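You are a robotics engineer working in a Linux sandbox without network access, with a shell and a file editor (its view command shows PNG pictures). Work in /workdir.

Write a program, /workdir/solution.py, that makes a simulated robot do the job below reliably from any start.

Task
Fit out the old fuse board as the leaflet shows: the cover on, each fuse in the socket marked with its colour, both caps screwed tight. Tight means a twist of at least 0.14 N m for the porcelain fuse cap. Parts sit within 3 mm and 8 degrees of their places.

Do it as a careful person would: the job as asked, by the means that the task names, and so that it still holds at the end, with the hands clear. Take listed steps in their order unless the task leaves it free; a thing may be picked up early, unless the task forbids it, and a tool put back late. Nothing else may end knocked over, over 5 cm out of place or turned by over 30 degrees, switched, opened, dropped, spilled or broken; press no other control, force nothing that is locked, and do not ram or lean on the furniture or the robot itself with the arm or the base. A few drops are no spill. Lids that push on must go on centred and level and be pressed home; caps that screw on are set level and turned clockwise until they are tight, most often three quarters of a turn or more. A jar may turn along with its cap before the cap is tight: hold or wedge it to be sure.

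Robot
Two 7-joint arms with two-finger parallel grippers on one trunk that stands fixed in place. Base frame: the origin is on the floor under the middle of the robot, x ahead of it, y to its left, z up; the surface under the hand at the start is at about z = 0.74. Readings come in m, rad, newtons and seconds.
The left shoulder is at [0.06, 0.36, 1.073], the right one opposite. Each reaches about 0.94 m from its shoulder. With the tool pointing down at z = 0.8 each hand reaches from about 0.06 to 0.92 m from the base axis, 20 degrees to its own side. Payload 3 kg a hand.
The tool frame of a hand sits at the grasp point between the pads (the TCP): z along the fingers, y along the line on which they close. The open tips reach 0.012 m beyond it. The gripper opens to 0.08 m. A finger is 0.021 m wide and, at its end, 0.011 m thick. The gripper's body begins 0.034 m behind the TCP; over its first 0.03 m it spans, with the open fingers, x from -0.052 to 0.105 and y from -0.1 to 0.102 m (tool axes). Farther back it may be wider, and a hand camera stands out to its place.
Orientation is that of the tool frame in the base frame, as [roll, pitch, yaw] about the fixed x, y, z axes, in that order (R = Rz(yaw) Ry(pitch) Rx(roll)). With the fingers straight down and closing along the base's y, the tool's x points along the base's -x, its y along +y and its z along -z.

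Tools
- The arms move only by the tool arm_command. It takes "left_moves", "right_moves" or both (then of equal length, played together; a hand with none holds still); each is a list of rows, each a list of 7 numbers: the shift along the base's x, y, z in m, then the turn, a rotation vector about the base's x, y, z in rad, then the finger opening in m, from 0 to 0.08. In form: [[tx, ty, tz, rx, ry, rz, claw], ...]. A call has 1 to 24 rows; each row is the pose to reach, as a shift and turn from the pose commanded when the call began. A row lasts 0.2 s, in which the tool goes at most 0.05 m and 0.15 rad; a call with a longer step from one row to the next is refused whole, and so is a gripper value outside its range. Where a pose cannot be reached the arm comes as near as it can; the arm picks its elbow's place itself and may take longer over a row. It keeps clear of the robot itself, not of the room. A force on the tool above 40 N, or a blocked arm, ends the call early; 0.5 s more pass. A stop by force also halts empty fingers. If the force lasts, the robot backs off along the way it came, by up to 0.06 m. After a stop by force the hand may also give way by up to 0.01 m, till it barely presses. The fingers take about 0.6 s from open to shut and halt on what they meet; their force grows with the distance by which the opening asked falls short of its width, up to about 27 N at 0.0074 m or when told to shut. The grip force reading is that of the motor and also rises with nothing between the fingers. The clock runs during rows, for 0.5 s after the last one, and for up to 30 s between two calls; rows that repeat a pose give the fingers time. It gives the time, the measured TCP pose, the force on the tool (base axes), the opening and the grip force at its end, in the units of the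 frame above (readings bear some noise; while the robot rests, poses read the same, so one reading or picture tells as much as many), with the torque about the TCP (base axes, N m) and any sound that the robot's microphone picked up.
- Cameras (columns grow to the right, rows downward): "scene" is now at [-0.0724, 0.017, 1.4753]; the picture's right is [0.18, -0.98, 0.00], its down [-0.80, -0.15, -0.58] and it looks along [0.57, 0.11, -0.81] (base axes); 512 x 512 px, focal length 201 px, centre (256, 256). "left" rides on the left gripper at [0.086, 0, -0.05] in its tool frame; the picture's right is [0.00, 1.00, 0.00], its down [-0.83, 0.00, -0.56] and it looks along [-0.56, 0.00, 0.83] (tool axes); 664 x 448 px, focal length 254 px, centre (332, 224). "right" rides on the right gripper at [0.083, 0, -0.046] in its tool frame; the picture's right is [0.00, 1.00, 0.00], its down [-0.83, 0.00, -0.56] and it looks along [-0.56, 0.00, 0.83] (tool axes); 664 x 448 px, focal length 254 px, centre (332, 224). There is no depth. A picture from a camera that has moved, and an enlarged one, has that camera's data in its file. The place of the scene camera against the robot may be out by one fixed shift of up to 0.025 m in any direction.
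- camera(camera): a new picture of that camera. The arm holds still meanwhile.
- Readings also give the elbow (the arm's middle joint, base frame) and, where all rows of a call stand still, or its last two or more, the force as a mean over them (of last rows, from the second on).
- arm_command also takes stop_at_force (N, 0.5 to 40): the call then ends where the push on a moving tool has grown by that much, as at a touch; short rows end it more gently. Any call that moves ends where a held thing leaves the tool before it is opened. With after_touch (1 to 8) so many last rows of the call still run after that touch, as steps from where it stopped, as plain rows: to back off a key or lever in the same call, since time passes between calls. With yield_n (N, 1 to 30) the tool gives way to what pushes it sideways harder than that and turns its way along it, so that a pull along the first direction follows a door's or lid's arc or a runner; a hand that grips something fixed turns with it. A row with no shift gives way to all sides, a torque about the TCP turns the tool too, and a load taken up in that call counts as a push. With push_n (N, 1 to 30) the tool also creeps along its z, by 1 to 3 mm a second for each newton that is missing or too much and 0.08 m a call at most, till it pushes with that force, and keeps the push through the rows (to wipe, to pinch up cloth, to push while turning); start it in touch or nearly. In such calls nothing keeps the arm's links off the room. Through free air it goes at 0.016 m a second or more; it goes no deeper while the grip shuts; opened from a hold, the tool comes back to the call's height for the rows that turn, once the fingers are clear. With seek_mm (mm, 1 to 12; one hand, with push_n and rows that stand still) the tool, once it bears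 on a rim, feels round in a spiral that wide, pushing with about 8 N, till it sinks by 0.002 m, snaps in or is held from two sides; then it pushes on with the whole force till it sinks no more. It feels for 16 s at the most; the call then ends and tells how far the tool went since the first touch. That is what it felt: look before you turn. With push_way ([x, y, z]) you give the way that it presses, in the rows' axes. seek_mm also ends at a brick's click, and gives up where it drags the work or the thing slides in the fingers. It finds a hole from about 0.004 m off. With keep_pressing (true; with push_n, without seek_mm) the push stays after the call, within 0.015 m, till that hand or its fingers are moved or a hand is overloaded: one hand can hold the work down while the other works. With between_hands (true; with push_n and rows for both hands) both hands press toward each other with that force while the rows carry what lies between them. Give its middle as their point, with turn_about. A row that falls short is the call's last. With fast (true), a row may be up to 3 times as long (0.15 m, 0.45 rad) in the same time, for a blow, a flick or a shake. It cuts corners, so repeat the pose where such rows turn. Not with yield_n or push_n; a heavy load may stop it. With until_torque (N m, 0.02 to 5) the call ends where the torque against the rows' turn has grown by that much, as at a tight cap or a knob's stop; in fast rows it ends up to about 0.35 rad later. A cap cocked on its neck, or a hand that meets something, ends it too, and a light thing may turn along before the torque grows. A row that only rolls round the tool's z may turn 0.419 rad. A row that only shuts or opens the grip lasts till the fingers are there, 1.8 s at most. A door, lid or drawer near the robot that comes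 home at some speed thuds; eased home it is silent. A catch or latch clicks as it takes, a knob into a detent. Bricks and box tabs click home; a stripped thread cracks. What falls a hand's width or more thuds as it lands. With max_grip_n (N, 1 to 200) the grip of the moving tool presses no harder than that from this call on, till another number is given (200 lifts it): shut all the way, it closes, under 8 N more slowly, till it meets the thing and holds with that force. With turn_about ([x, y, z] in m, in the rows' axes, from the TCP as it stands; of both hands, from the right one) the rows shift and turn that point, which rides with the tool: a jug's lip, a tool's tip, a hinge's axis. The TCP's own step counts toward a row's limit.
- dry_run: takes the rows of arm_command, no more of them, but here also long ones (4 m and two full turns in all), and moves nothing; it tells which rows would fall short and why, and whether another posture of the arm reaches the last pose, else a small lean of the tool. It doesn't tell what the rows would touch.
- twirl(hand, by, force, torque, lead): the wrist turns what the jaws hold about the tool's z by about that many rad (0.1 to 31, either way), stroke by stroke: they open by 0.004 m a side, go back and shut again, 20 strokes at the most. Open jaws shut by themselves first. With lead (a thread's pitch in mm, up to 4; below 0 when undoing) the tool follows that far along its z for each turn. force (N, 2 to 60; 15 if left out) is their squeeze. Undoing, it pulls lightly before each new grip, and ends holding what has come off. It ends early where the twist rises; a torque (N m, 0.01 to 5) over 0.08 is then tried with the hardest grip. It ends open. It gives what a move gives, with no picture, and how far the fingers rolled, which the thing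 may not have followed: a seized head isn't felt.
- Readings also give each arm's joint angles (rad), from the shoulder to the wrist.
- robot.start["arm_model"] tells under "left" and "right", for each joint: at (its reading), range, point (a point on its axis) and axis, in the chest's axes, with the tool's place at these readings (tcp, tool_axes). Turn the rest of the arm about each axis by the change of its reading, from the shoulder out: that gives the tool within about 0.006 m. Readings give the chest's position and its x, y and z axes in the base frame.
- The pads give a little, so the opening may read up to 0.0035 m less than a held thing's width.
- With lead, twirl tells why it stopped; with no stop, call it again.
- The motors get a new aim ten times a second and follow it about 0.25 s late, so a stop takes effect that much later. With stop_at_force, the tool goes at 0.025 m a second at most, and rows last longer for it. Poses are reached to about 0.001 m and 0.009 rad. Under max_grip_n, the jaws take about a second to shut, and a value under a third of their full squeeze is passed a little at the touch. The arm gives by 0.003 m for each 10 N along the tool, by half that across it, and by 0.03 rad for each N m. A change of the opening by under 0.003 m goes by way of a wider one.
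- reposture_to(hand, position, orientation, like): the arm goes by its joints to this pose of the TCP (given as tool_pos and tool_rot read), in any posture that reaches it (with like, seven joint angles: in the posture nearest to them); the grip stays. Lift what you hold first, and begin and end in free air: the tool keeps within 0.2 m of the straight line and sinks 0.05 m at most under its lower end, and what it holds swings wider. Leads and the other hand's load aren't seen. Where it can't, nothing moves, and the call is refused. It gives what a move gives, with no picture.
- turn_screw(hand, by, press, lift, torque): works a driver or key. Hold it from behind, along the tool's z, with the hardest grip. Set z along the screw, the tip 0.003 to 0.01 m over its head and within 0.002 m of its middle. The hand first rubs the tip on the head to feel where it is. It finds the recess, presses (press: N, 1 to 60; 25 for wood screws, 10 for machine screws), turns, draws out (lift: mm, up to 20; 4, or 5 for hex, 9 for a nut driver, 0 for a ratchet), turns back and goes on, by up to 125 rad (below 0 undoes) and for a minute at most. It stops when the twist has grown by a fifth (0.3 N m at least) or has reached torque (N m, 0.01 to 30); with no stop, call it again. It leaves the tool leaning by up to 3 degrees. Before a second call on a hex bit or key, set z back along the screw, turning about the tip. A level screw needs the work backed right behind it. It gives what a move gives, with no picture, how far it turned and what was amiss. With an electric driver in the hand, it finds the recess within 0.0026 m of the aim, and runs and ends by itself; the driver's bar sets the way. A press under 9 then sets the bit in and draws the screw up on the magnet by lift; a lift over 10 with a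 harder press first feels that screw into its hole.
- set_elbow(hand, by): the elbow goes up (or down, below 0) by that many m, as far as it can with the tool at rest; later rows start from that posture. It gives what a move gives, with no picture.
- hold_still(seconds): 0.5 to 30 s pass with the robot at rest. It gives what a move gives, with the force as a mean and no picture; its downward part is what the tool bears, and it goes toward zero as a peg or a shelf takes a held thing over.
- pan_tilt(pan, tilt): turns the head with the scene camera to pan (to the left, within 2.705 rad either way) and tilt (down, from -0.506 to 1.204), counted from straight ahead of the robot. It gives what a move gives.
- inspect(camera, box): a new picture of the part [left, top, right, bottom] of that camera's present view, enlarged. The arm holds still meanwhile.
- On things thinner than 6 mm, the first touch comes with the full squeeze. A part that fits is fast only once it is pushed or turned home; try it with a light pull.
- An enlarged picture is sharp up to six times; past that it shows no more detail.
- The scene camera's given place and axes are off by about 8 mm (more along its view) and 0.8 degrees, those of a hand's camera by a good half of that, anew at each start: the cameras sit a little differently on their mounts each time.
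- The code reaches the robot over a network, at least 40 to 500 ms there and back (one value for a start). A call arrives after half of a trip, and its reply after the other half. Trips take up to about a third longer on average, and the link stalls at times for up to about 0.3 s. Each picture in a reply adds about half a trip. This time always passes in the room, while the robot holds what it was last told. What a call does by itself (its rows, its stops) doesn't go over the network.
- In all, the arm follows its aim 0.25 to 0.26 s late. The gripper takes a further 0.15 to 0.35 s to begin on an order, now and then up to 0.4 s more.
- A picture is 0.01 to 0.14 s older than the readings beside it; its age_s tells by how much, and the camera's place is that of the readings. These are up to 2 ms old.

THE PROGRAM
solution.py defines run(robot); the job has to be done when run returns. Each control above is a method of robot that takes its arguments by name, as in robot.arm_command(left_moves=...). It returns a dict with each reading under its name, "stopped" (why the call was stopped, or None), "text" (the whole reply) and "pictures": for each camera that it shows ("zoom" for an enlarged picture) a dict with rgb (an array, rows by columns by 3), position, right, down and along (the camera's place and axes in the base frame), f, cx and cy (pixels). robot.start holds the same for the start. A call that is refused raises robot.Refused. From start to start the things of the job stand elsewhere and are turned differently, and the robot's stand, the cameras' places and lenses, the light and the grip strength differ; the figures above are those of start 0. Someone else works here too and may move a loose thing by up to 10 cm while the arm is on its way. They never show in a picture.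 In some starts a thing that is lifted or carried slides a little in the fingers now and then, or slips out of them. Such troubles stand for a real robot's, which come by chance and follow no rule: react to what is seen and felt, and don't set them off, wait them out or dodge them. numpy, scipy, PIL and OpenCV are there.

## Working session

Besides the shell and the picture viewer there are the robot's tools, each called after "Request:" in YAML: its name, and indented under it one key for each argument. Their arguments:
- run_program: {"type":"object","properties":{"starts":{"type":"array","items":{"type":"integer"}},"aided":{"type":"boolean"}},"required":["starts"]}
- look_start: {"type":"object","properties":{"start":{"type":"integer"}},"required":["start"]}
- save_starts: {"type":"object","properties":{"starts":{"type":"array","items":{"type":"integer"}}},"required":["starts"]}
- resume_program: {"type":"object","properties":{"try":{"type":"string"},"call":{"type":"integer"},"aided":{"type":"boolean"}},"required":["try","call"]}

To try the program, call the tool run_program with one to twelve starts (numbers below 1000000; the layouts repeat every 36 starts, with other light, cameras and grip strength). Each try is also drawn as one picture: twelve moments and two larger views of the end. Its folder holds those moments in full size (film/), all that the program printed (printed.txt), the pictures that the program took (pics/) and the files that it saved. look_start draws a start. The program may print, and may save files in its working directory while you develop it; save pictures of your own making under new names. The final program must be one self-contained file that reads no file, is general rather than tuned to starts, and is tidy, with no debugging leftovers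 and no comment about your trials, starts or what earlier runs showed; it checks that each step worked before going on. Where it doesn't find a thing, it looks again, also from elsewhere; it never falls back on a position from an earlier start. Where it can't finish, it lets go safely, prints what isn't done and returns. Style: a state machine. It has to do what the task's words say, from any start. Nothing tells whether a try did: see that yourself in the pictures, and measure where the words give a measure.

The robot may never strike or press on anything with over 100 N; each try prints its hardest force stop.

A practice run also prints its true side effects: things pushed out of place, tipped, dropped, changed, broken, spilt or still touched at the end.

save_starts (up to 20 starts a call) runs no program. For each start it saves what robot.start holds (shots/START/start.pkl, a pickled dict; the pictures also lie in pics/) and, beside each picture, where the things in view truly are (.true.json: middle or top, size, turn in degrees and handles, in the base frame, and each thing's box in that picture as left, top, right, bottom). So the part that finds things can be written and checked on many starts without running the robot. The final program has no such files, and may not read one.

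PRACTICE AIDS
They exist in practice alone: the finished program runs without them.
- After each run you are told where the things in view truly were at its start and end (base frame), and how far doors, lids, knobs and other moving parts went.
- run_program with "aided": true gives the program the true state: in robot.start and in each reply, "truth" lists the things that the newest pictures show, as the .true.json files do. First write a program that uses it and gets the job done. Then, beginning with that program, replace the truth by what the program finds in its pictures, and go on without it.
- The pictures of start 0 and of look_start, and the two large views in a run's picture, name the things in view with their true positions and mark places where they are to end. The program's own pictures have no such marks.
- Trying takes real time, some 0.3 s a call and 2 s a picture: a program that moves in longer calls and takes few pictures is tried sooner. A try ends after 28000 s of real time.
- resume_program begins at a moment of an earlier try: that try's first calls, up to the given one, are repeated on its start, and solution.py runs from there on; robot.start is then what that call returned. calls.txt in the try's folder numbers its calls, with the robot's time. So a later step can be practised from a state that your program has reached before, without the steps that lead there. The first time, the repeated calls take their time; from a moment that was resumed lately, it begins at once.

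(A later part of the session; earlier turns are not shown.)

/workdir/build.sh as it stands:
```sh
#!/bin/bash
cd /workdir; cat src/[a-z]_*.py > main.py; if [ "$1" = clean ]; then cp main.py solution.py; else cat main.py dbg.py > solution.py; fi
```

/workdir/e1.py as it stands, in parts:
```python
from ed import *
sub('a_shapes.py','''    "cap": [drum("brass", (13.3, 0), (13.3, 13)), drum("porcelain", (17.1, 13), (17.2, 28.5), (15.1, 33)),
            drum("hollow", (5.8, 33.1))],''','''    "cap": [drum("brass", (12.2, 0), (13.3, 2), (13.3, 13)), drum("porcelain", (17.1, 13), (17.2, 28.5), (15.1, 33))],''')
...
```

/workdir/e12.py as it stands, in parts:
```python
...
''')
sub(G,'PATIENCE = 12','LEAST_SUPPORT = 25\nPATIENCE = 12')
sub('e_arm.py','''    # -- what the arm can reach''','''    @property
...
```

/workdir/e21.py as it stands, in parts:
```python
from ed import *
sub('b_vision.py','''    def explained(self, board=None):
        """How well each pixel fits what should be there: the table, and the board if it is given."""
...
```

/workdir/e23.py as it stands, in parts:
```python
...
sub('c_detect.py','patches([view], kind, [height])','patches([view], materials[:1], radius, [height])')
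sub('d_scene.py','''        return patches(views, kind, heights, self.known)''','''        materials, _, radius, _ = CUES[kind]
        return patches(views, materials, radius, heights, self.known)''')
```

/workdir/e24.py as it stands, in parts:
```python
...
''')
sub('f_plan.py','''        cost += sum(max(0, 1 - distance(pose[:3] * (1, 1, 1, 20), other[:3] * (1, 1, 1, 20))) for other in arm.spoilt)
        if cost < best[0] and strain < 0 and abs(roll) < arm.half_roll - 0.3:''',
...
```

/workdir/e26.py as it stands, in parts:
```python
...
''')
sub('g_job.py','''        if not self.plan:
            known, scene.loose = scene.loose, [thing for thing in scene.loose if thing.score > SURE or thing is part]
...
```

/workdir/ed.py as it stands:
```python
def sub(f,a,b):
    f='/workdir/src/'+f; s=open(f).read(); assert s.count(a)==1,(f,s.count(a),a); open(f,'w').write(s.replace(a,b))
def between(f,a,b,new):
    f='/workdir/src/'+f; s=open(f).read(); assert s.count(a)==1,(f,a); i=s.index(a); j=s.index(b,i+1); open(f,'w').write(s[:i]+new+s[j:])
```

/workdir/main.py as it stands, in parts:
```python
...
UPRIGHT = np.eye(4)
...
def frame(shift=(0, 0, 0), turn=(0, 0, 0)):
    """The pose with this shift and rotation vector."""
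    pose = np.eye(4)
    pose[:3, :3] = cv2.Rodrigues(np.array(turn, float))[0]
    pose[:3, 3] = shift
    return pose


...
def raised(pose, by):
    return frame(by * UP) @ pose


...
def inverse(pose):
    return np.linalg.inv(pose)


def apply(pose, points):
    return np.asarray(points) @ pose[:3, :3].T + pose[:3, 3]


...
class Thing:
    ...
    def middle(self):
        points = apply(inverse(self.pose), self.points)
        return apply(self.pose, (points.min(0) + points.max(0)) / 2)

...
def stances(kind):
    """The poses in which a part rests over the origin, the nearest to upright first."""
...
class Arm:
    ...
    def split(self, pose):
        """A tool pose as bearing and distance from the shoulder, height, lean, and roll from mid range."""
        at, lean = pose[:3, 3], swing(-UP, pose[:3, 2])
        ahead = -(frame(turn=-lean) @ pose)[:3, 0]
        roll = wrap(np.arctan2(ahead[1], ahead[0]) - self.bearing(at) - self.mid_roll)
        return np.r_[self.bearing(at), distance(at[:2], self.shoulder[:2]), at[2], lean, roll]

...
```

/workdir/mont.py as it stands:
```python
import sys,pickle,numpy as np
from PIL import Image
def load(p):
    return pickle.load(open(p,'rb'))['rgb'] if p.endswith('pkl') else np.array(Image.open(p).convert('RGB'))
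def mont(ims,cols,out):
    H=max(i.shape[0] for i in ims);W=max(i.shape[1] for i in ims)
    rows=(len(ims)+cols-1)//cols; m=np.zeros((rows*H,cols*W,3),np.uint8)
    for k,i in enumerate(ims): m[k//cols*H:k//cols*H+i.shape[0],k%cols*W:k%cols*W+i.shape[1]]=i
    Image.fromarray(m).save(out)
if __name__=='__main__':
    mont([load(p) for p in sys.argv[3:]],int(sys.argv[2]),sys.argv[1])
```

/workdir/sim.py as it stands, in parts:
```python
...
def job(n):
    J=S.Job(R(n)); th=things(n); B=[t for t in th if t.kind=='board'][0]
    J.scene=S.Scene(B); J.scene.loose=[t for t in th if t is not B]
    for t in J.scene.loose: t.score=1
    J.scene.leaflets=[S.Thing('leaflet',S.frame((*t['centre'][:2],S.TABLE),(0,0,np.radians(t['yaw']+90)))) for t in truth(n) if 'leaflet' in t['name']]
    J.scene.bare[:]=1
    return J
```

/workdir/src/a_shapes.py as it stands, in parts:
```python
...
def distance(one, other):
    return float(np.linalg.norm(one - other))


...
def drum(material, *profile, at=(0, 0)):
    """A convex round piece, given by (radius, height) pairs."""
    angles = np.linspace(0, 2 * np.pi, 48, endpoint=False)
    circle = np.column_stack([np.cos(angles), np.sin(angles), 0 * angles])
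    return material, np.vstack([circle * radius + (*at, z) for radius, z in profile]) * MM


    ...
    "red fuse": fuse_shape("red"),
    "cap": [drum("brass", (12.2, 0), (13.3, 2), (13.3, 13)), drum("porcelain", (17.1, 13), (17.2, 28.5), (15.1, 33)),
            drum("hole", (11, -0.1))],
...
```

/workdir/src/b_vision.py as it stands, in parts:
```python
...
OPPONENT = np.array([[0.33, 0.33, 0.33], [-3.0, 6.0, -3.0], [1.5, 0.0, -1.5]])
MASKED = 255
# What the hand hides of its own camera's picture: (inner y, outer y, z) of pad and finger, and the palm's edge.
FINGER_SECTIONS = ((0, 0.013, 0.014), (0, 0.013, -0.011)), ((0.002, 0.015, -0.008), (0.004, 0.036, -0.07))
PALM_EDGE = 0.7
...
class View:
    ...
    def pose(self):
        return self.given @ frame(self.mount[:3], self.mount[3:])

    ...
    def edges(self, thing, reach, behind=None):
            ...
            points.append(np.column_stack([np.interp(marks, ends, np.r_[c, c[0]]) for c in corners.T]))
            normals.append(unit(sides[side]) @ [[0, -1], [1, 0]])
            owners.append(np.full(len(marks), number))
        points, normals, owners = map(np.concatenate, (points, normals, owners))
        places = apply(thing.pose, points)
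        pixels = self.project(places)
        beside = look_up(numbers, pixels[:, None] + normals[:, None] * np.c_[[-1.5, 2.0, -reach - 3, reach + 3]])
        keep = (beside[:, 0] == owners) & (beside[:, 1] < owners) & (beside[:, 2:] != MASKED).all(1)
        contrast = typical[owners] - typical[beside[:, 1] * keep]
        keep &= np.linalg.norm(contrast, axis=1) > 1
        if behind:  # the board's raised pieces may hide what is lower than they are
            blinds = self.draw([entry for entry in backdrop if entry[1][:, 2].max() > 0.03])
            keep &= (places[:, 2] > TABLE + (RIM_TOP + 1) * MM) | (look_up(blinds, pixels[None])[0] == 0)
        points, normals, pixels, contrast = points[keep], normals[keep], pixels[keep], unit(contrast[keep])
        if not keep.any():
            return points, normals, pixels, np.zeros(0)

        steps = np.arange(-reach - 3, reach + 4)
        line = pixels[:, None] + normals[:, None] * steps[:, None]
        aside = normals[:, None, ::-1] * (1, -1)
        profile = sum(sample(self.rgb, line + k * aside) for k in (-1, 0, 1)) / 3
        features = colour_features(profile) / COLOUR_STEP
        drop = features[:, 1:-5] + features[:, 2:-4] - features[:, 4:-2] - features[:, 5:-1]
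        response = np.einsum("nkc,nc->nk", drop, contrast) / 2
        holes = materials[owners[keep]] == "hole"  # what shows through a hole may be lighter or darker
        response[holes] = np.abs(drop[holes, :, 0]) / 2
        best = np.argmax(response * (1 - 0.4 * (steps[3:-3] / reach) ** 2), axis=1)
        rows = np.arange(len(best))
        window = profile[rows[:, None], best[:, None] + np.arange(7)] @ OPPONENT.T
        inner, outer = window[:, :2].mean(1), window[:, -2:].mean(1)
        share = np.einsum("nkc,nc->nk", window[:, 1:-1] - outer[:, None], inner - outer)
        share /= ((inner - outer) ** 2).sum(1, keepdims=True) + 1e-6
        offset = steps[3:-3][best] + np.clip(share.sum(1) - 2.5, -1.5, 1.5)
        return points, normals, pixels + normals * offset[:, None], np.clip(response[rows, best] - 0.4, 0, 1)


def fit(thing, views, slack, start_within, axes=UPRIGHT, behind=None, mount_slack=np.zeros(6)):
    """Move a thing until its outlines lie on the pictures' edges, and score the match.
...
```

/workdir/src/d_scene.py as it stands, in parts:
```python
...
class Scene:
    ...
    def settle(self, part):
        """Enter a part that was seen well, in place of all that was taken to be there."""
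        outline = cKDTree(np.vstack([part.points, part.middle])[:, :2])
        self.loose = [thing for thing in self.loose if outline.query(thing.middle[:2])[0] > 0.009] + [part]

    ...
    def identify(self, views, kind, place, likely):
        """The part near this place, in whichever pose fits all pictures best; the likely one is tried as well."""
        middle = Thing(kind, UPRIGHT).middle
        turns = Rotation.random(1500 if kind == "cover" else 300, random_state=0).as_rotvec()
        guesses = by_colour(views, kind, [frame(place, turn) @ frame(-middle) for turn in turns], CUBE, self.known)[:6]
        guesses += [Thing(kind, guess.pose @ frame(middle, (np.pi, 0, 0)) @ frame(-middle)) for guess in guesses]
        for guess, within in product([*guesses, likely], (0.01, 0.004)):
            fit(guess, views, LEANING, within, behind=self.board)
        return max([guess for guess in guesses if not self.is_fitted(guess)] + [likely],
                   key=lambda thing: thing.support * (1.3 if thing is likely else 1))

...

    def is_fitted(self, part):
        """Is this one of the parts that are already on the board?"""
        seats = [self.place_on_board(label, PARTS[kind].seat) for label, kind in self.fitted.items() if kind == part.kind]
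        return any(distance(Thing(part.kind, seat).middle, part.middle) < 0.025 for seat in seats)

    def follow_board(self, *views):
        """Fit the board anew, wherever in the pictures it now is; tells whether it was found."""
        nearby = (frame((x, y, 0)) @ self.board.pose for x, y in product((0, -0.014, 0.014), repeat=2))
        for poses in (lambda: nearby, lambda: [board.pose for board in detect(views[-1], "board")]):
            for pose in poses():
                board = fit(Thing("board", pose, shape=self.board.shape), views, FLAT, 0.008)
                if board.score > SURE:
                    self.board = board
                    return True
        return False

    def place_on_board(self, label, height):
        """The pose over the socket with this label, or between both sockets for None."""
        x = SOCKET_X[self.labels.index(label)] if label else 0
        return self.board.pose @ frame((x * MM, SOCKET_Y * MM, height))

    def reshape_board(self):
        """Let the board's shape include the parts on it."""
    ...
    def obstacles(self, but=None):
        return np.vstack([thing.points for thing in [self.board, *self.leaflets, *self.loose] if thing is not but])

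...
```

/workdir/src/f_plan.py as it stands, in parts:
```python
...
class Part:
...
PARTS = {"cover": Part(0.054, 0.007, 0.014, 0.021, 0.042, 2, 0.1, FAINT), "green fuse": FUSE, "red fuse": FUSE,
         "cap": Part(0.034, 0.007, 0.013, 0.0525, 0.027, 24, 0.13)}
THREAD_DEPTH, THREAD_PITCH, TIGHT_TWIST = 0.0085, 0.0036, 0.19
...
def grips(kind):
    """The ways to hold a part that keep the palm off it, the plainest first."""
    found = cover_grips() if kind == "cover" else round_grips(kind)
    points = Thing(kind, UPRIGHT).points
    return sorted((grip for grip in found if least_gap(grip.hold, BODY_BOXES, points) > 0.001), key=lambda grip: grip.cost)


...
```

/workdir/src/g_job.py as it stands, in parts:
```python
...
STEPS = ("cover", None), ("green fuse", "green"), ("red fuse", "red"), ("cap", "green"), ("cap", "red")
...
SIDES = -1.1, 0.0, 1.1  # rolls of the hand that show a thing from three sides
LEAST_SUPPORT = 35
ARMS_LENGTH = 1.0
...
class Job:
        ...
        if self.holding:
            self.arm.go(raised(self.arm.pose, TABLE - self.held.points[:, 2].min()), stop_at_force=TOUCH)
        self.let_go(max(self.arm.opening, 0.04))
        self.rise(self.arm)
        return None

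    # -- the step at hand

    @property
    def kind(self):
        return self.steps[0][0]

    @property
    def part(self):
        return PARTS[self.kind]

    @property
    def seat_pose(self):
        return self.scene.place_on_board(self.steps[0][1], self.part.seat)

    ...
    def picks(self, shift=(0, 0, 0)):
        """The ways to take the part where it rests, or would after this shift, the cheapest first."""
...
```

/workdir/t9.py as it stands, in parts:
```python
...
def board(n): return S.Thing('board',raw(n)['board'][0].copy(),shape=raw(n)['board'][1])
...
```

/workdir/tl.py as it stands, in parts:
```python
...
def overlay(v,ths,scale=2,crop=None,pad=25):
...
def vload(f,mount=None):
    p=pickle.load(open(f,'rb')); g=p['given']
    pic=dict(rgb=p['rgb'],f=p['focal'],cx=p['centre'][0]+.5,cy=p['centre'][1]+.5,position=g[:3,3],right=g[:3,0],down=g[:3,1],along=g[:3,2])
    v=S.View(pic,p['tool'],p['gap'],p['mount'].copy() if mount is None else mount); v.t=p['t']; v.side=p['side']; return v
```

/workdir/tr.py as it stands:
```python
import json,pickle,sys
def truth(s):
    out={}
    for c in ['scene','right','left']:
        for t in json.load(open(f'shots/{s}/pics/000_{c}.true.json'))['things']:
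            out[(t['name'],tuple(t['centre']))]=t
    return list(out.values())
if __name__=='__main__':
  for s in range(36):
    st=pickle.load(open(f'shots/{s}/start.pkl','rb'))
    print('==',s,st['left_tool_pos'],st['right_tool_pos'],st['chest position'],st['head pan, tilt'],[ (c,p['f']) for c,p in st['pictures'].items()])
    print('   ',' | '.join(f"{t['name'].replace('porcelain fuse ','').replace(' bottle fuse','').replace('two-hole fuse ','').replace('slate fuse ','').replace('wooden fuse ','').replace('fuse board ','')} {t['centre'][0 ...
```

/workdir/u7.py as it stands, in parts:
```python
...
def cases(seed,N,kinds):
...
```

View /workdir/o.png

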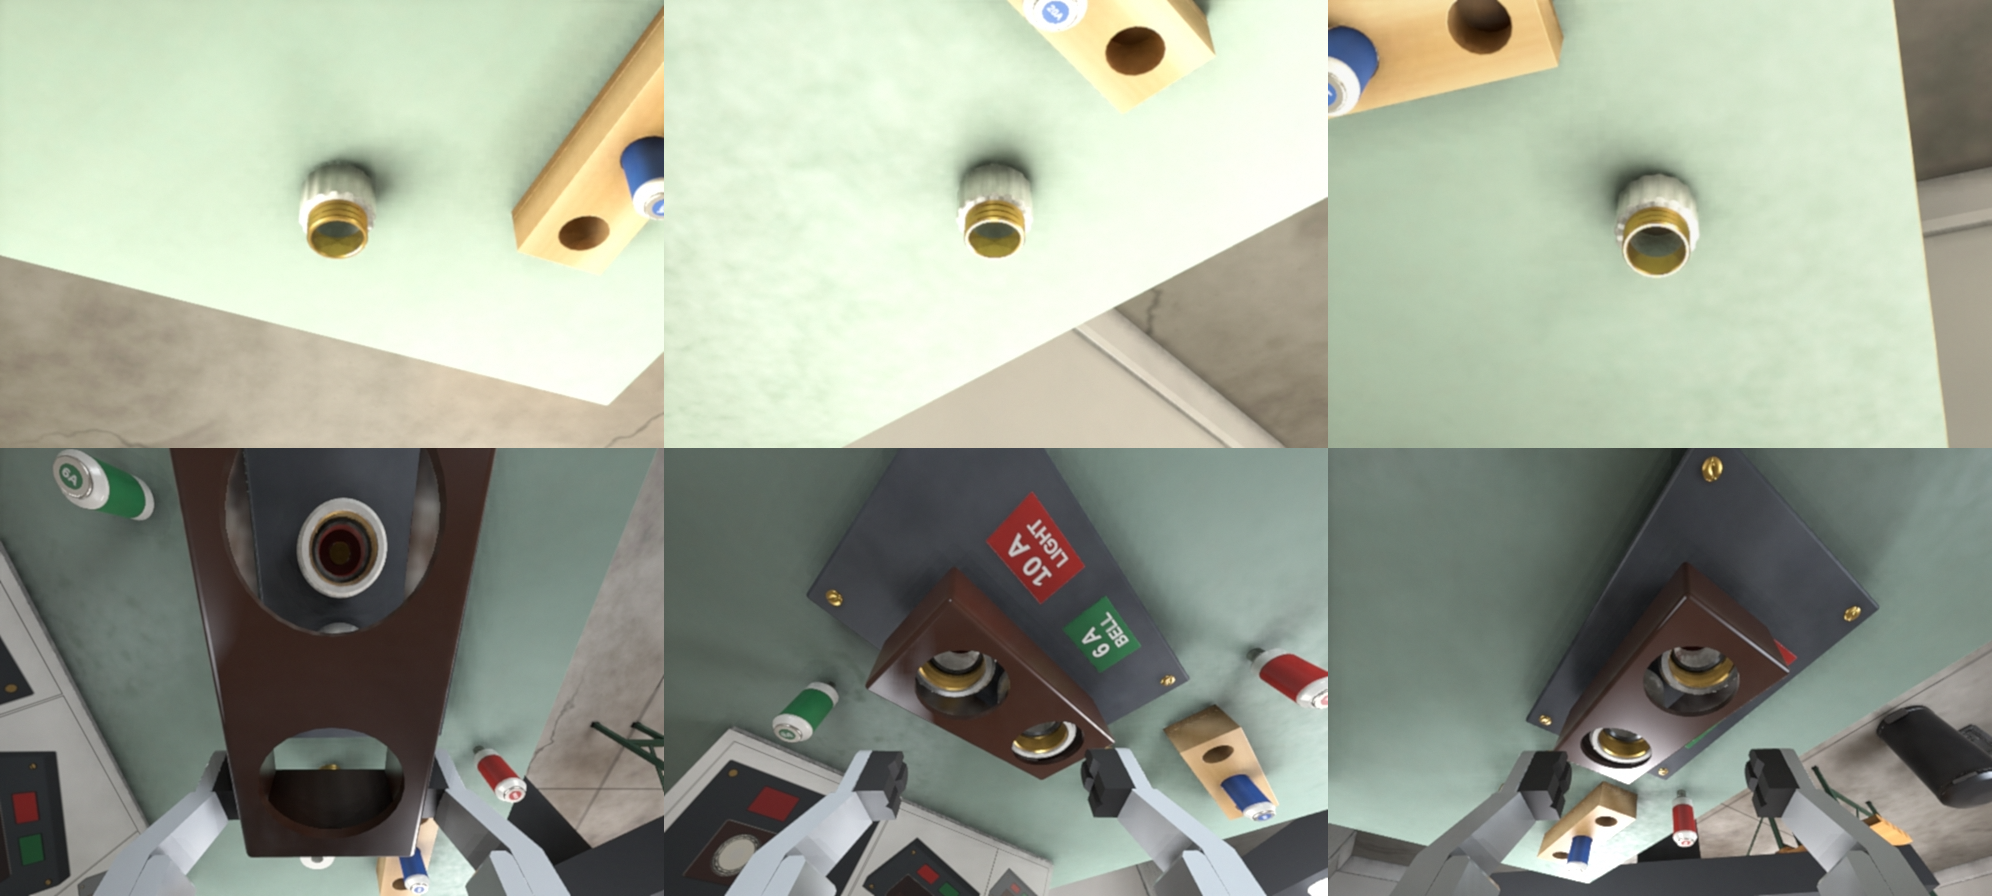

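```bash
cd /workdir && cat u2.py; echo ----; cat u6.py; echo ----; sed -n 30,60p tl.py; ls runs/*/id*.pkl | wc -l; ls runs/*/tr*.pkl | wc -l; cat a.out | grep -c .; grep NONE a.out
```

```text
# identify on saved examine views
import sys,glob
from tl import *
def board_of(f):
    p=pickle.load(open(f,'rb')); return S.Thing('board',p['board'][0],shape=p['board'][1])
ims=[]
for f in sorted(glob.glob(sys.argv[1]+'/id*.pkl')):
    d=pickle.load(open(f,'rb')); n=int(f[-7:-4]); run=f[:-10]
    try: tr=pickle.load(open(f'{run}/tr{n:03d}.pkl','rb'))
    except Exception: tr=[]
    V=[vload(f'{run}/v{n+k:03d}.pkl') for k in range(3)]
    sc=S.Scene(board_of(f'{run}/v{n:03d}.pkl')); sc.leaflets=[S.Thing('leaflet',p) for p in d['leaflets']]
    place=d['place'] if 'place' in d else S.Thing(d['kind'],d['pose']).middle
    if len(sys.argv)>3 and d["kind"]!=sys.argv[3]: continue
    near=[t for t in tr if S.distance(np.array(t['centre']),place)<0.08]
    if len(sys.argv)>2 and not near: continue
    t0=time.time(); sus=sc.suspects(V,d['kind']); t1=time.time()
    if len(sus) and S.distance(sus[0],place)<0.08: place=sus[0]
    th=sc.identify(V,d["kind"],place,S.Thing(d["kind"],S.frame((0.2,0.5,0.74)))); t2=time.time()
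    s=f"{f[5:]} {d['kind'][:5]} old {d['score']:.2f} nsus {len(sus)} new {th.score:.2f} sup {th.support:.0f} tilt {np.degrees(np.arccos(np.clip(th.pose[2,2],-1,1))):.0f} ({t1-t0:.1f}+{t2-t1:.1f}s)"
    if tr:
        t=min(tr,key=lambda t:S.distance(np.array(t['centre']),th.middle)); s+=f" truth tilt {t['tilt']} err {(th.middle-t['centre'])*1000} sus err {(place-t['centre'])*1000} z {t['centre'][2]}"
    print(s,flush=True)
----
import sys
from tl import *
ims=[]
for spec in sys.argv[1:]:
    run,n=spec.split(':'); n=int(n); d=pickle.load(open(f'runs/{run}/id{n:03d}.pkl','rb'))
    for k in range(3):
        v=vload(f'runs/{run}/v{n+k:03d}.pkl'); im=overlay(v,[S.Thing(d['kind'],d['found'])],1); ims.append(cv2.resize(im,None,fx=0.66,fy=0.66,interpolation=cv2.INTER_AREA))
mont(ims,3,'o.png')
----
    p=pickle.load(open(f,'rb')); g=p['given']
    pic=dict(rgb=p['rgb'],f=p['focal'],cx=p['centre'][0]+.5,cy=p['centre'][1]+.5,position=g[:3,3],right=g[:3,0],down=g[:3,1],along=g[:3,2])
    v=S.View(pic,p['tool'],p['gap'],p['mount'].copy() if mount is None else mount); v.t=p['t']; v.side=p['side']; return v
508
503
103
10 cap stance 1 table gap 15 [ 0.56 -0.65] NONE
18 cover stance 3 table gap 105 [ 0.94 -0.2 ] NONE
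18 cover stance 3 table gap 76 [ 0.93 -0.17] NONE
11 green fuse stance 1 table gap 8 [ 0.57 -0.03] NONE
19 green fuse stance 1 slab gap 10 [ 0.72 -0.11] NONE
```

```bash
cd /workdir && cat > y3.py <<'E'
import sys
from tl import *
ims=[]
for spec in sys.argv[1:]:
    run,n=spec.split(':'); n=int(n); d=pickle.load(open(f'runs/{run}/id{n:03d}.pkl','rb'))
    for k in range(3):
        v=vload(f'runs/{run}/v{n+k:03d}.pkl'); im=overlay(v,[S.Thing(d['kind'],d['found'])],3,crop=True,pad=14); ims.append(cv2.resize(im,(420,420),interpolation=cv2.INTER_AREA))
mont(ims,3,'o.png')
E
python3 y3.py 044_start3:58 044_start3:50 043_start18:59
```

```text
(no output)
```

View /workdir/o.png

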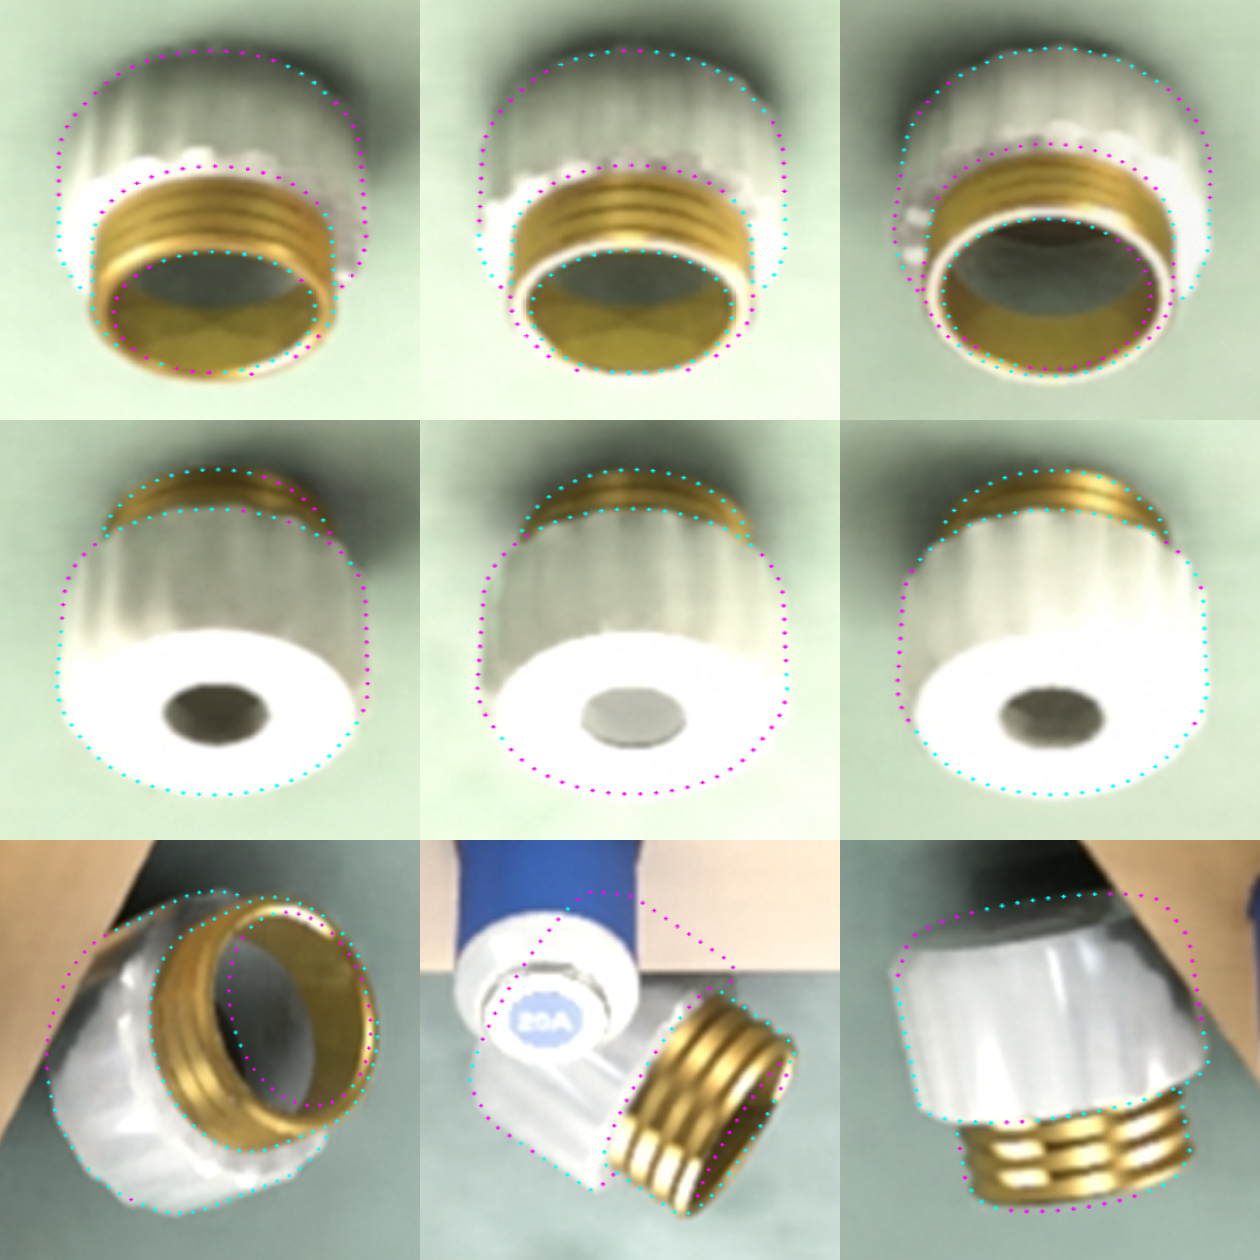

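```bash
cd /workdir && cp -r src bak/src_e26 && cat > e27.py <<'E'
from ed import *
sub('b_vision.py','''        contrast = typical[owners] - typical[beside[:, 1] * keep]
        keep &= np.linalg.norm(contrast, axis=1) > 1
''','''        contrast = typical[owners] - typical[beside[:, 1] * keep]
        keep &= np.linalg.norm(contrast, axis=1) > 1
''')
sub('b_vision.py','''        holes = materials[owners[keep]] == "hole"  # what shows through a hole may be lighter or darker
        response[holes] = np.abs(drop[holes, :, 0]) / 2
''','''        holes = materials[owners[keep]] == "hole"  # what shows through a hole may be lighter or darker
        response[holes] = np.abs(drop[holes, :, 0]) / 2
        glazed = (materials[owners[keep]] == "porcelain") & (beside[keep, 1] == 0)  # and so may porcelain on the table
        response[glazed] += SHADE * np.maximum(-drop[glazed, :, 0], 0) * contrast[glazed, :1]
''')
sub('b_vision.py','MASKED = 255\n','MASKED = 255\nSHADE = 1.0\n')
sub('a_shapes.py','drum("brass", (12.2, 0), (13.3, 2), (13.3, 13))','drum("brass", (12.2, 0), (13.3, 2), (13.3, 12.2))')
E
python3 e27.py; ./build.sh; cat > y4.py <<'E'
# rescore saved identifications: python3 y4.py half
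import sys,glob
from tl import *
half=int(sys.argv[1]); out=[]
fs=sorted(glob.glob('runs/*/id*.pkl'))
for f in fs[half::2]:
    d=pickle.load(open(f,'rb')); n=int(f[-7:-4]); run=f[:-10]
    try: tr=pickle.load(open(f'{run}/tr{n:03d}.pkl','rb'))
    except Exception: continue
    if 'found' not in d or d['score']==0: continue
    V=[vload(f'{run}/v{n+k:03d}.pkl') for k in range(3)]
    p=pickle.load(open(f'{run}/v{n:03d}.pkl','rb')); B=S.Thing('board',p['board'][0],shape=p['board'][1])
    row=[f[5:],d['kind']]
    for sh in (0,0.6,1.0):
        S.SHADE=sh
        th=S.fit(S.Thing(d['kind'],d['found']),V,S.LEANING,0.004,behind=B)
        err=min([S.distance(np.array(t['centre']),th.middle) for t in tr],default=1)
        row.append((th.score,th.support,err))
    out.append(row)
pickle.dump(out,open(f'y4_{half}.pkl','wb'))
E
export OMP_NUM_THREADS=1 OPENBLAS_NUM_THREADS=1; pkill -f t18.py; time (python3 y4.py 0 & python3 y4.py 1; wait)
cat > y5.py <<'E'
import pickle,numpy as np
R=pickle.load(open('y4_0.pkl','rb'))+pickle.load(open('y4_1.pkl','rb'))
for kind in ('cap','fuse'):
    rows=[r for r in R if kind in r[1]]
    for i in range(2,len(R[0])):
        T=np.array([r[i] for r in rows if r[2][2]<0.005]); F=np.array([r[i] for r in rows if r[2][2]>0.012])
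        print(kind,i,'true',len(T),'score',np.round(np.percentile(T[:,0],[0,2,5,10,50]),2),'sup',np.round(np.percentile(T[:,1],[0,2,5,10,50])),'err',np.round(np.percentile(T[:,2],[50,90])*1000,2))
        print('     false',len(F),'top by support',[(round(a,2),round(b)) for a,b,_ in F[np.argsort(-F[:,1])][:8]])
    for r in sorted([r for r in rows if r[2][2]<0.005],key=lambda r:r[2][0])[:8]: print('   ',r[0],[(round(a,2),round(b)) for a,b,_ in r[2:]])
    for r in sorted([r for r in rows if r[2][2]>0.012],key=lambda r:-r[-1][1])[:6]: print('  F',r[0],[(round(a,2),round(b),round(c*1000)) for a,b,c in r[2:]])
E
python3 y5.py
```

```text
cap 2 true 70 score [0.54 0.57 0.6  0.71 0.83] sup [ 27.  44.  59. 120. 176.] err [0.62 1.15]
     false 49 top by support [(np.float64(0.77), 197), (np.float64(0.6), 40), (np.float64(0.56), 25), (np.float64(0.65), 16), (np.float64(0.75), 15), (np.float64(0.62), 15), (np.float64(0.63), 15), (np.float64(0.71), 14)]
cap 3 true 70 score [0.54 0.56 0.61 0.7  0.83] sup [ 35.  40.  63. 121. 176.] err [0.61 1.15]
     false 49 top by support [(np.float64(0.78), 203), (np.float64(0.6), 40), (np.float64(0.56), 25), (np.float64(0.65), 17), (np.float64(0.65), 16), (np.float64(0.62), 15), (np.float64(0.74), 15), (np.float64(0.71), 14)]
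cap 4 true 70 score [0.55 0.58 0.61 0.72 0.83] sup [ 36.  52.  65. 121. 178.] err [0.62 1.15]
     false 49 top by support [(np.float64(0.76), 187), (np.float64(0.6), 40), (np.float64(0.56), 25), (np.float64(0.83), 20), (np.float64(0.65), 17), (np.float64(0.65), 16), (np.float64(0.62), 15), (np.float64(0.71), 14)]
    044_start3/id163.pkl [(0.54, 27), (0.54, 35), (0.55, 36)]
    043_start18/id197.pkl [(0.57, 43), (0.56, 39), (0.59, 56)]
    043_start18/id155.pkl [(0.57, 46), (0.57, 43), (0.58, 51)]
    044_start3/id058.pkl [(0.59, 66), (0.6, 74), (0.6, 77)]
    043_start18/id059.pkl [(0.61, 70), (0.62, 79), (0.62, 76)]
    044_start3/id050.pkl [(0.65, 75), (0.66, 79), (0.66, 79)]
    040_start26/id069.pkl [(0.69, 54), (0.69, 54), (0.69, 54)]
    041_start33/id039.pkl [(0.71, 143), (0.71, 148), (0.72, 153)]
  F 040_start26/id125.pkl [(0.77, 197, 1000), (0.78, 203, 1000), (0.76, 187, 1000)]
  F 043_start18/id173.pkl [(0.6, 40, 64), (0.6, 40, 64), (0.6, 40, 64)]
  F 043_start18/id056.pkl [(0.56, 25, 63), (0.56, 25, 63), (0.56, 25, 63)]
  F 043_start18/id062.pkl [(0.75, 15, 65), (0.74, 15, 64), (0.83, 20, 64)]
  F 043_start18/id164.pkl [(0.63, 15, 64), (0.65, 17, 64), (0.65, 17, 64)]
  F 044_start3/id067.pkl [(0.65, 16, 62), (0.65, 16, 62), (0.65, 16, 62)]
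fuse 2 true 100 score [0.68 0.73 0.75 0.78 0.87] sup [ 92. 119. 133. 142. 187.] err [2.52 3.55]
     false 64 top by support [(np.float64(0.57), 10), (np.float64(0.5), 0), (np.float64(0.49), -3), (np.float64(0.46), -6), (np.float64(0.45), -8), (np.float64(0.45), -9), (np.float64(0.42), -11), (np.float64(0.44), -13)]
fuse 3 true 100 score [0.68 0.73 0.75 0.79 0.86] sup [ 92. 123. 133. 146. 187.] err [2.51 3.55]
     false 64 top by support [(np.float64(0.57), 10), (np.float64(0.5), 0), (np.float64(0.49), -3), (np.float64(0.46), -6), (np.float64(0.45), -8), (np.float64(0.45), -9), (np.float64(0.42), -11), (np.float64(0.44), -13)]
fuse 4 true 100 score [0.71 0.72 0.75 0.78 0.86] sup [108. 120. 133. 147. 187.] err [2.52 3.55]
     false 64 top by support [(np.float64(0.57), 10), (np.float64(0.5), 0), (np.float64(0.49), -3), (np.float64(0.46), -6), (np.float64(0.45), -8), (np.float64(0.45), -9), (np.float64(0.42), -11), (np.float64(0.44), -13)]
    040_start17/id019.pkl [(0.68, 92), (0.68, 92), (0.71, 108)]
    035_start12/id069.pkl [(0.72, 132), (0.72, 128), (0.71, 126)]
    040_start17/id025.pkl [(0.73, 115), (0.73, 117), (0.72, 109)]
    036_start14/id019.pkl [(0.74, 119), (0.75, 123), (0.76, 128)]
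    036_start12/id075.pkl [(0.74, 151), (0.75, 155), (0.75, 155)]
    036_start26/id109.pkl [(0.75, 140), (0.79, 164), (0.74, 136)]
    040_start17/id034.pkl [(0.75, 139), (0.76, 144), (0.77, 148)]
    036_start14/id034.pkl [(0.75, 124), (0.75, 123), (0.75, 120)]
  F 040_start13/id043.pkl [(0.57, 10, 362), (0.57, 10, 362), (0.57, 10, 362)]
  F 039_start31/id105.pkl [(0.5, 0, 920), (0.5, 0, 920), (0.5, 0, 920)]
  F 039_start31/id084.pkl [(0.49, -3, 920), (0.49, -3, 920), (0.49, -3, 920)]
  F 040_start13/id019.pkl [(0.46, -6, 362), (0.46, -6, 362), (0.46, -6, 362)]
  F 036_start3/id084.pkl [(0.45, -8, 859), (0.45, -8, 859), (0.45, -8, 859)]
  F 039_start31/id051.pkl [(0.45, -9, 919), (0.45, -9, 919), (0.45, -9, 919)]
real	0m57.540s
user	1m41.450s
sys	0m1.749s
```

```bash
cd /workdir && cp bak/src_e26/b_vision.py src/ && cat > e28.py <<'E'
from ed import *
sub('b_vision.py','''        best = np.argmax(response * (1''','''        if SHADE >= 2:
            glazed = (materials[owners[keep]] == "porcelain") & (beside[keep, 1] == 0)
            response[glazed] += np.maximum(-drop[glazed, :, 0], 0) * contrast[glazed, :1]
        if SHADE >= 1:
            response *= np.maximum(1, profile.mean((1, 2)) / BRIGHT)[:, None] ** 2  # glare washes the edges out
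        best = np.argmax(response * (1''')
sub('b_vision.py','MASKED = 255\n','MASKED = 255\nSHADE, BRIGHT = 1, 150\n')
E
python3 e28.py; ./build.sh; sed -i 's/for sh in (0,0.6,1.0)/for sh in (0,1,2)/' y4.py; sed -i 's/(round(a,2),round(b)) for a,b,_ in F/(round(float(a),2),round(b)) for a,b,_ in F/' y5.py;  export OMP_NUM_THREADS=1 OPENBLAS_NUM_THREADS=1; (python3 y4.py 0 & python3 y4.py 1; wait); python3 y5.py
python3 - <<'E'
import pickle,numpy as np
R=pickle.load(open('/workdir/y4_0.pkl','rb'))+pickle.load(open('/workdir/y4_1.pkl','rb'))
for r in sorted([r for r in R if r[1]=='cap' and r[2][2]>0.012],key=lambda r:-r[-1][0])[:30]: print(r[0],[(round(a,2),round(b/(2*a-1+1e-9)*a)) for a,b,c in r[2:]],round(r[2][2]*1000))
E
```

```text
cap 2 true 70 score [0.54 0.57 0.6  0.71 0.83] sup [ 27.  44.  59. 120. 176.] err [0.62 1.15]
     false 49 top by support [(0.77, 197), (0.6, 40), (0.56, 25), (0.65, 16), (0.75, 15), (0.62, 15), (0.63, 15), (0.71, 14)]
cap 3 true 70 score [0.58 0.6  0.62 0.72 0.84] sup [ 59.  61.  77. 120. 177.] err [0.63 1.14]
     false 49 top by support [(0.77, 197), (0.61, 43), (0.6, 38), (0.85, 34), (0.73, 26), (0.75, 15), (0.63, 15), (0.85, 14)]
cap 4 true 70 score [0.58 0.61 0.63 0.72 0.84] sup [ 59.  61.  86. 120. 180.] err [0.62 1.13]
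     false 49 top by support [(0.76, 187), (0.61, 43), (0.6, 38), (0.85, 34), (0.73, 26), (0.83, 20), (0.64, 16), (0.85, 14)]
    044_start3/id163.pkl [(0.54, 27), (0.58, 63), (0.58, 59)]
    043_start18/id197.pkl [(0.57, 43), (0.59, 60), (0.6, 64)]
    043_start18/id155.pkl [(0.57, 46), (0.61, 70), (0.62, 79)]
    044_start3/id058.pkl [(0.59, 66), (0.61, 86), (0.63, 96)]
    043_start18/id059.pkl [(0.61, 70), (0.64, 92), (0.64, 93)]
    044_start3/id050.pkl [(0.65, 75), (0.69, 95), (0.7, 100)]
    040_start26/id069.pkl [(0.69, 54), (0.72, 59), (0.72, 59)]
    041_start33/id039.pkl [(0.71, 143), (0.71, 143), (0.72, 153)]
  F 040_start26/id125.pkl [(0.77, 197, 1000), (0.77, 197, 1000), (0.76, 187, 1000)]
  F 043_start18/id173.pkl [(0.6, 40, 64), (0.61, 43, 64), (0.61, 43, 64)]
  F 043_start18/id056.pkl [(0.56, 25, 63), (0.6, 38, 63), (0.6, 38, 63)]
  F 044_start3/id044.pkl [(0.62, 15, 62), (0.85, 34, 63), (0.85, 34, 63)]
  F 044_start3/id067.pkl [(0.65, 16, 62), (0.73, 26, 62), (0.73, 26, 62)]
  F 043_start18/id062.pkl [(0.75, 15, 65), (0.75, 15, 65), (0.83, 20, 64)]
fuse 2 true 100 score [0.68 0.73 0.75 0.78 0.87] sup [ 92. 119. 133. 142. 187.] err [2.52 3.55]
     false 64 top by support [(0.57, 10), (0.5, 0), (0.49, -3), (0.46, -6), (0.45, -8), (0.45, -9), (0.42, -11), (0.44, -13)]
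fuse 3 true 100 score [0.71 0.73 0.75 0.79 0.87] sup [108. 122. 130. 148. 186.] err [2.51 3.53]
     false 64 top by support [(0.5, 0), (0.49, -1), (0.49, -3), (0.46, -6), (0.47, -6), (0.46, -8), (0.45, -9), (0.42, -11)]
fuse 4 true 100 score [0.72 0.73 0.76 0.79 0.87] sup [109. 125. 128. 148. 187.] err [2.52 3.56]
     false 64 top by support [(0.5, 0), (0.49, -1), (0.49, -3), (0.46, -6), (0.47, -6), (0.46, -8), (0.45, -9), (0.42, -11)]
    040_start17/id019.pkl [(0.68, 92), (0.76, 129), (0.72, 109)]
    035_start12/id069.pkl [(0.72, 132), (0.72, 130), (0.72, 128)]
    040_start17/id025.pkl [(0.73, 115), (0.71, 108), (0.73, 115)]
    036_start14/id019.pkl [(0.74, 119), (0.74, 119), (0.76, 127)]
    036_start12/id075.pkl [(0.74, 151), (0.75, 155), (0.76, 160)]
    036_start26/id109.pkl [(0.75, 140), (0.75, 140), (0.73, 132)]
    040_start17/id034.pkl [(0.75, 139), (0.73, 129), (0.73, 127)]
    036_start14/id034.pkl [(0.75, 124), (0.75, 122), (0.76, 125)]
  F 039_start31/id105.pkl [(0.5, 0, 920), (0.5, 0, 920), (0.5, 0, 920)]
  F 036_start3/id084.pkl [(0.45, -8, 859), (0.49, -1, 859), (0.49, -1, 859)]
  F 039_start31/id084.pkl [(0.49, -3, 920), (0.49, -3, 920), (0.49, -3, 920)]
  F 040_start13/id019.pkl [(0.46, -6, 362), (0.46, -6, 362), (0.46, -6, 362)]
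  F 040_start13/id043.pkl [(0.57, 10, 362), (0.47, -6, 363), (0.47, -6, 363)]
  F 036_start12/id042.pkl [(0.43, -14, 73), (0.46, -8, 73), (0.46, -8, 73)]
044_start3/id044.pkl [(0.62, 40), (0.85, 41), (0.85, 41)] 62
040_start8/id126.pkl [(0.84, 16), (0.85, 17), (0.85, 17)] 62
043_start18/id062.pkl [(0.75, 23), (0.75, 23), (0.83, 26)] 65
044_start3/id166.pkl [(0.8, 18), (0.78, 18), (0.78, 18)] 62
040_start26/id125.pkl [(0.77, 278), (0.77, 278), (0.76, 274)] 1000
044_start3/id172.pkl [(0.71, 23), (0.76, 19), (0.76, 19)] 69
044_start3/id067.pkl [(0.65, 35), (0.73, 40), (0.73, 40)] 62
036_start1/id075.pkl [(0.59, 13), (0.75, 15), (0.73, 19)] 63
044_start3/id073.pkl [(0.63, 18), (0.7, 18), (0.7, 18)] 69
036_start14/id089.pkl [(0.59, 20), (0.66, 19), (0.66, 19)] 64
043_start18/id164.pkl [(0.63, 37), (0.63, 37), (0.64, 37)] 64
040_start26/id051.pkl [(0.64, 30), (0.63, 32), (0.63, 32)] 66
040_start26/id080.pkl [(0.65, 24), (0.63, 20), (0.63, 20)] 65
043_start18/id173.pkl [(0.6, 122), (0.61, 123), (0.61, 123)] 64
040_start8/id042.pkl [(0.59, 8), (0.61, 8), (0.61, 8)] 59
043_start18/id185.pkl [(0.6, 12), (0.6, 12), (0.6, 12)] 65
043_start18/id056.pkl [(0.56, 113), (0.6, 115), (0.6, 115)] 63
044_start3/id250.pkl [(0.64, 13), (0.58, 21), (0.58, 21)] 79
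043_start18/id209.pkl [(0.49, 11), (0.54, 13), (0.54, 13)] 63
036_start12/id116.pkl [(0.58, 15), (0.53, 12), (0.53, 12)] 64
043_start18/id194.pkl [(0.5, 22), (0.51, 22), (0.51, 22)] 62
040_start26/id060.pkl [(0.64, 7), (0.64, 7), (0.5, 0)] 69
043_start18/id131.pkl [(0.4, 8), (0.5, 14), (0.5, 14)] 65
044_start3/id244.pkl [(0.39, 34), (0.41, 36), (0.41, 36)] 51
040_start8/id093.pkl [(0.39, 47), (0.4, 47), (0.4, 47)] 14
044_start3/id076.pkl [(0.32, 23), (0.38, 24), (0.38, 24)] 61
040_start8/id177.pkl [(0.38, 44), (0.36, 42), (0.36, 42)] 14
040_start26/id045.pkl [(0.35, 23), (0.35, 23), (0.35, 23)] 56
044_start3/id148.pkl [(0.27, 27), (0.3, 25), (0.3, 25)] 68
044_start3/id121.pkl [(0.23, 45), (0.25, 47), (0.29, 56)] 62
```

```bash
cd /workdir && cp bak/src_e26/b_vision.py src/ && cat > e29.py <<'E'
from ed import *
sub('b_vision.py','''        best = np.argmax(response * (1''','''        response *= np.maximum(1, profile.mean((1, 2)) / GLARE)[:, None] ** 2
        best = np.argmax(response * (1''')
sub('b_vision.py','MASKED = 255\n','MASKED = 255\nGLARE = 150  # from this brightness on, edges are washed out\n')
between('d_scene.py','        return max([guess for guess in guesses if not self.is_fitted','    @property','''        return max((guess for guess in [*guesses, likely] if not self.is_taken(guess)), default=Thing(kind, UPRIGHT),
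                   key=lambda thing: thing.support * (1.3 if thing is likely else 1))

''')
between('d_scene.py','    def is_fitted(','    def follow_board','''    def is_taken(self, part):
        """Does this lie where a part already sits on the board?"""
        fitted = [Thing(kind, self.place_on_board(label, PARTS[kind].seat)) for label, kind in self.fitted.items()]
        return any(distance(other.middle, part.middle) < (0.025 if other.kind == part.kind else 0.012)
                   for other in fitted)

''')
sub('f_plan.py','Part(0.034, 0.007, 0.013, 0.0525, 0.027, 24, 0.13)}','Part(0.034, 0.007, 0.013, 0.0525, 0.027, 24, 0.13, 0.5)}')
sub('g_job.py','LEAST_SUPPORT = 35','LEAST_SUPPORT = 25')
E
python3 e29.py; ./build.sh
cat > y6.py <<'E'
# cramped cases: parts resting against something
from t11 import *
rng=np.random.default_rng(int(sys.argv[1])); cases=[]
for it in range(int(sys.argv[2])):
    n=rng.integers(36); J=job(n); si=rng.integers(1,5); J.steps=list(S.STEPS[si:]); k=J.kind; J.grips=S.grips(k)
    for kk,lab in S.STEPS[:si]:
        J.scene.fitted[lab]=kk; J.scene.loose.remove([t for t in J.scene.loose if t.kind==kk][0])
    J.scene.reshape_board()
    own=[t for t in J.scene.loose if t.kind==k]
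    if not own: continue
    own=own[0]; J.scene.loose.remove(own)
    st=S.stances(k)[rng.choice([1,1,3,0] if k=='cap' else [1])]
    def dense(th):
        P=th.points
        return P
    ob0=J.scene.obstacles(); tries=0
    while True:
        at=own.at+(J.seat_pose[:3,3]-own.at)*rng.uniform(0,1)+rng.normal(0,0.04,3); at[2]=S.TABLE
        c=S.Thing(k,S.frame(at,(0,0,rng.uniform(0,6.3)))@st,1)
        loc=S.apply(S.inverse(J.scene.board.pose),c.middle); on=abs(loc[0])<0.095 and abs(loc[1])<0.06
        if on: c.pose=S.raised(c.pose,0.021)
        ob=ob0[ob0[:,2]>0.765] if on else ob0[ob0[:,2]<0.82]
        gap=S.cKDTree(ob[:,:2]).query(np.vstack([c.points,c.middle])[:,:2])[0].min()
        if 0.002<gap<0.005 and S.cKDTree(ob[:,:2]).query(c.middle[:2])[0]>0.012: break
    J.target=c; J.scene.settle(c); ok=bool(J.picks())
    print(n,si,k,'slab' if on else 'table','z%.1f'%c.pose[2,2],np.round(at[:2],2),'ok' if ok else 'NONE',flush=True)
    if not ok: cases.append((n,si,c.pose,[(t.kind,t.pose) for t in J.scene.loose if t is not c])); pickle.dump(cases,open(f'cramp{sys.argv[1]}.pkl','wb'))
E
export OMP_NUM_THREADS=1 OPENBLAS_NUM_THREADS=1; time (python3 y6.py 1 100 > a.out & python3 y6.py 2 100 > b.out; wait); cat a.out b.out | wc -l; cat a.out b.out | grep NONE
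```

```text
200
34 1 green fuse table z0.0 [ 0.59 -0.04] NONE
24 1 green fuse slab z0.0 [0.69 0.01] NONE
12 2 red fuse table z0.0 [ 0.45 -0.17] NONE
11 1 green fuse table z0.0 [0.54 0.03] NONE
21 1 green fuse slab z0.0 [0.64 0.01] NONE
1 1 green fuse table z0.0 [0.62 0.1 ] NONE
6 2 red fuse table z0.0 [ 0.81 -0.12] NONE
4 4 cap slab z0.0 [ 0.76 -0.03] NONE
33 2 red fuse table z0.0 [ 0.76 -0.05] NONE
35 2 red fuse table z0.0 [ 0.56 -0.1 ] NONE
35 3 cap table z0.0 [ 0.52 -0.02] NONE
28 4 cap table z-1.0 [ 0.74 -0.01] NONE
25 1 green fuse slab z0.0 [ 0.53 -0.12] NONE
18 1 green fuse table z0.0 [0.73 0.01] NONE
18 1 green fuse slab z0.0 [ 0.75 -0.05] NONE
13 1 green fuse table z0.0 [ 0.81 -0.11] NONE
2 2 red fuse table z0.0 [ 0.37 -0.24] NONE
9 2 red fuse slab z0.0 [ 0.73 -0.05] NONE
29 2 red fuse table z0.0 [ 0.63 -0.19] NONE
25 1 green fuse slab z0.0 [ 0.53 -0.13] NONE
32 2 red fuse slab z0.0 [ 0.68 -0.11] NONE
25 3 cap slab z0.0 [ 0.58 -0.07] NONE
13 2 red fuse table z0.0 [ 0.66 -0.03] NONE
30 3 cap table z0.0 [0.7  0.13] NONE
11 1 green fuse table z0.0 [0.54 0.03] NONE
34 1 green fuse slab z0.0 [ 0.64 -0.04] NONE
10 4 cap slab z0.0 [ 0.5  -0.62] NONE
28 2 red fuse table z0.0 [ 0.61 -0.1 ] NONE
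7 1 green fuse slab z0.0 [ 0.7  -0.14] NONE
9 3 cap table z0.0 [ 0.64 -0.03] NONE
35 2 red fuse table z0.0 [ 0.57 -0.11] NONE
24 3 cap table z0.0 [0.68 0.07] NONE
6 2 red fuse table z0.0 [ 0.67 -0.  ] NONE
10 1 green fuse table z0.0 [ 0.43 -0.51] NONE
13 1 green fuse table z0.0 [ 0.79 -0.13] NONE
32 2 red fuse slab z0.0 [ 0.59 -0.1 ] NONE
13 2 red fuse table z0.0 [0.56 0.03] NONE
14 4 cap table z0.0 [ 0.45 -0.06] NONE
2 2 red fuse table z0.0 [ 0.38 -0.31] NONE
13 1 green fuse table z0.0 [ 0.8  -0.12] NONE
30 2 red fuse slab z0.0 [ 0.59 -0.1 ] NONE
17 1 green fuse table z0.0 [ 0.45 -0.14] NONE
5 1 green fuse table z0.0 [ 0.55 -0.1 ] NONE
19 1 green fuse table z0.0 [ 0.73 -0.07] NONE
23 3 cap table z0.0 [ 0.47 -0.1 ] NONE
15 1 green fuse table z0.0 [0.46 0.08] NONE
27 3 cap table z0.0 [0.59 0.05] NONE
10 1 green fuse table z0.0 [ 0.47 -0.51] NONE
24 1 green fuse table z0.0 [ 0.57 -0.02] NONE
21 3 cap table z0.0 [ 0.55 -0.05] NONE
28 3 cap table z0.0 [ 0.55 -0.04] NONE
3 2 red fuse slab z0.0 [ 0.55 -0.11] NONE
23 1 green fuse table z0.0 [0.62 0.11] NONE
13 1 green fuse table z0.0 [ 0.79 -0.14] NONE
6 4 cap table z1.0 [ 0.8 -0.1] NONE
32 2 red fuse table z0.0 [0.49 0.07] NONE
27 3 cap table z0.0 [0.62 0.06] NONE
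12 2 red fuse table z0.0 [0.45 0.  ] NONE
1 2 red fuse table z0.0 [0.47 0.01] NONE
2 2 red fuse table z0.0 [ 0.37 -0.31] NONE
29 1 green fuse table z0.0 [ 0.75 -0.08] NONE
34 2 red fuse table z0.0 [ 0.6  -0.04] NONE
15 4 cap table z0.0 [ 0.72 -0.16] NONE
18 1 green fuse slab z0.0 [ 0.73 -0.03] NONE
33 2 red fuse slab z0.0 [ 0.74 -0.1 ] NONE
14 4 cap table z0.0 [ 0.42 -0.21] NONE
15 1 green fuse table z0.0 [ 0.57 -0.07] NONE
25 1 green fuse slab z0.0 [ 0.53 -0.13] NONE
32 2 red fuse slab z0.0 [ 0.59 -0.11] NONE
27 2 red fuse slab z0.0 [ 0.62 -0.09] NONE
34 1 green fuse table z0.0 [ 0.57 -0.07] NONE
30 2 red fuse table z0.0 [ 0.51 -0.1 ] NONE
6 1 green fuse table z0.0 [0.67 0.  ] NONE
12 1 green fuse table z0.0 [0.45 0.  ] NONE
4 3 cap slab z0.0 [ 0.72 -0.07] NONE
3 4 cap table z0.0 [ 0.46 -0.18] NONE
real	7m58.978s
user	14m53.926s
sys	0m1.057s
```

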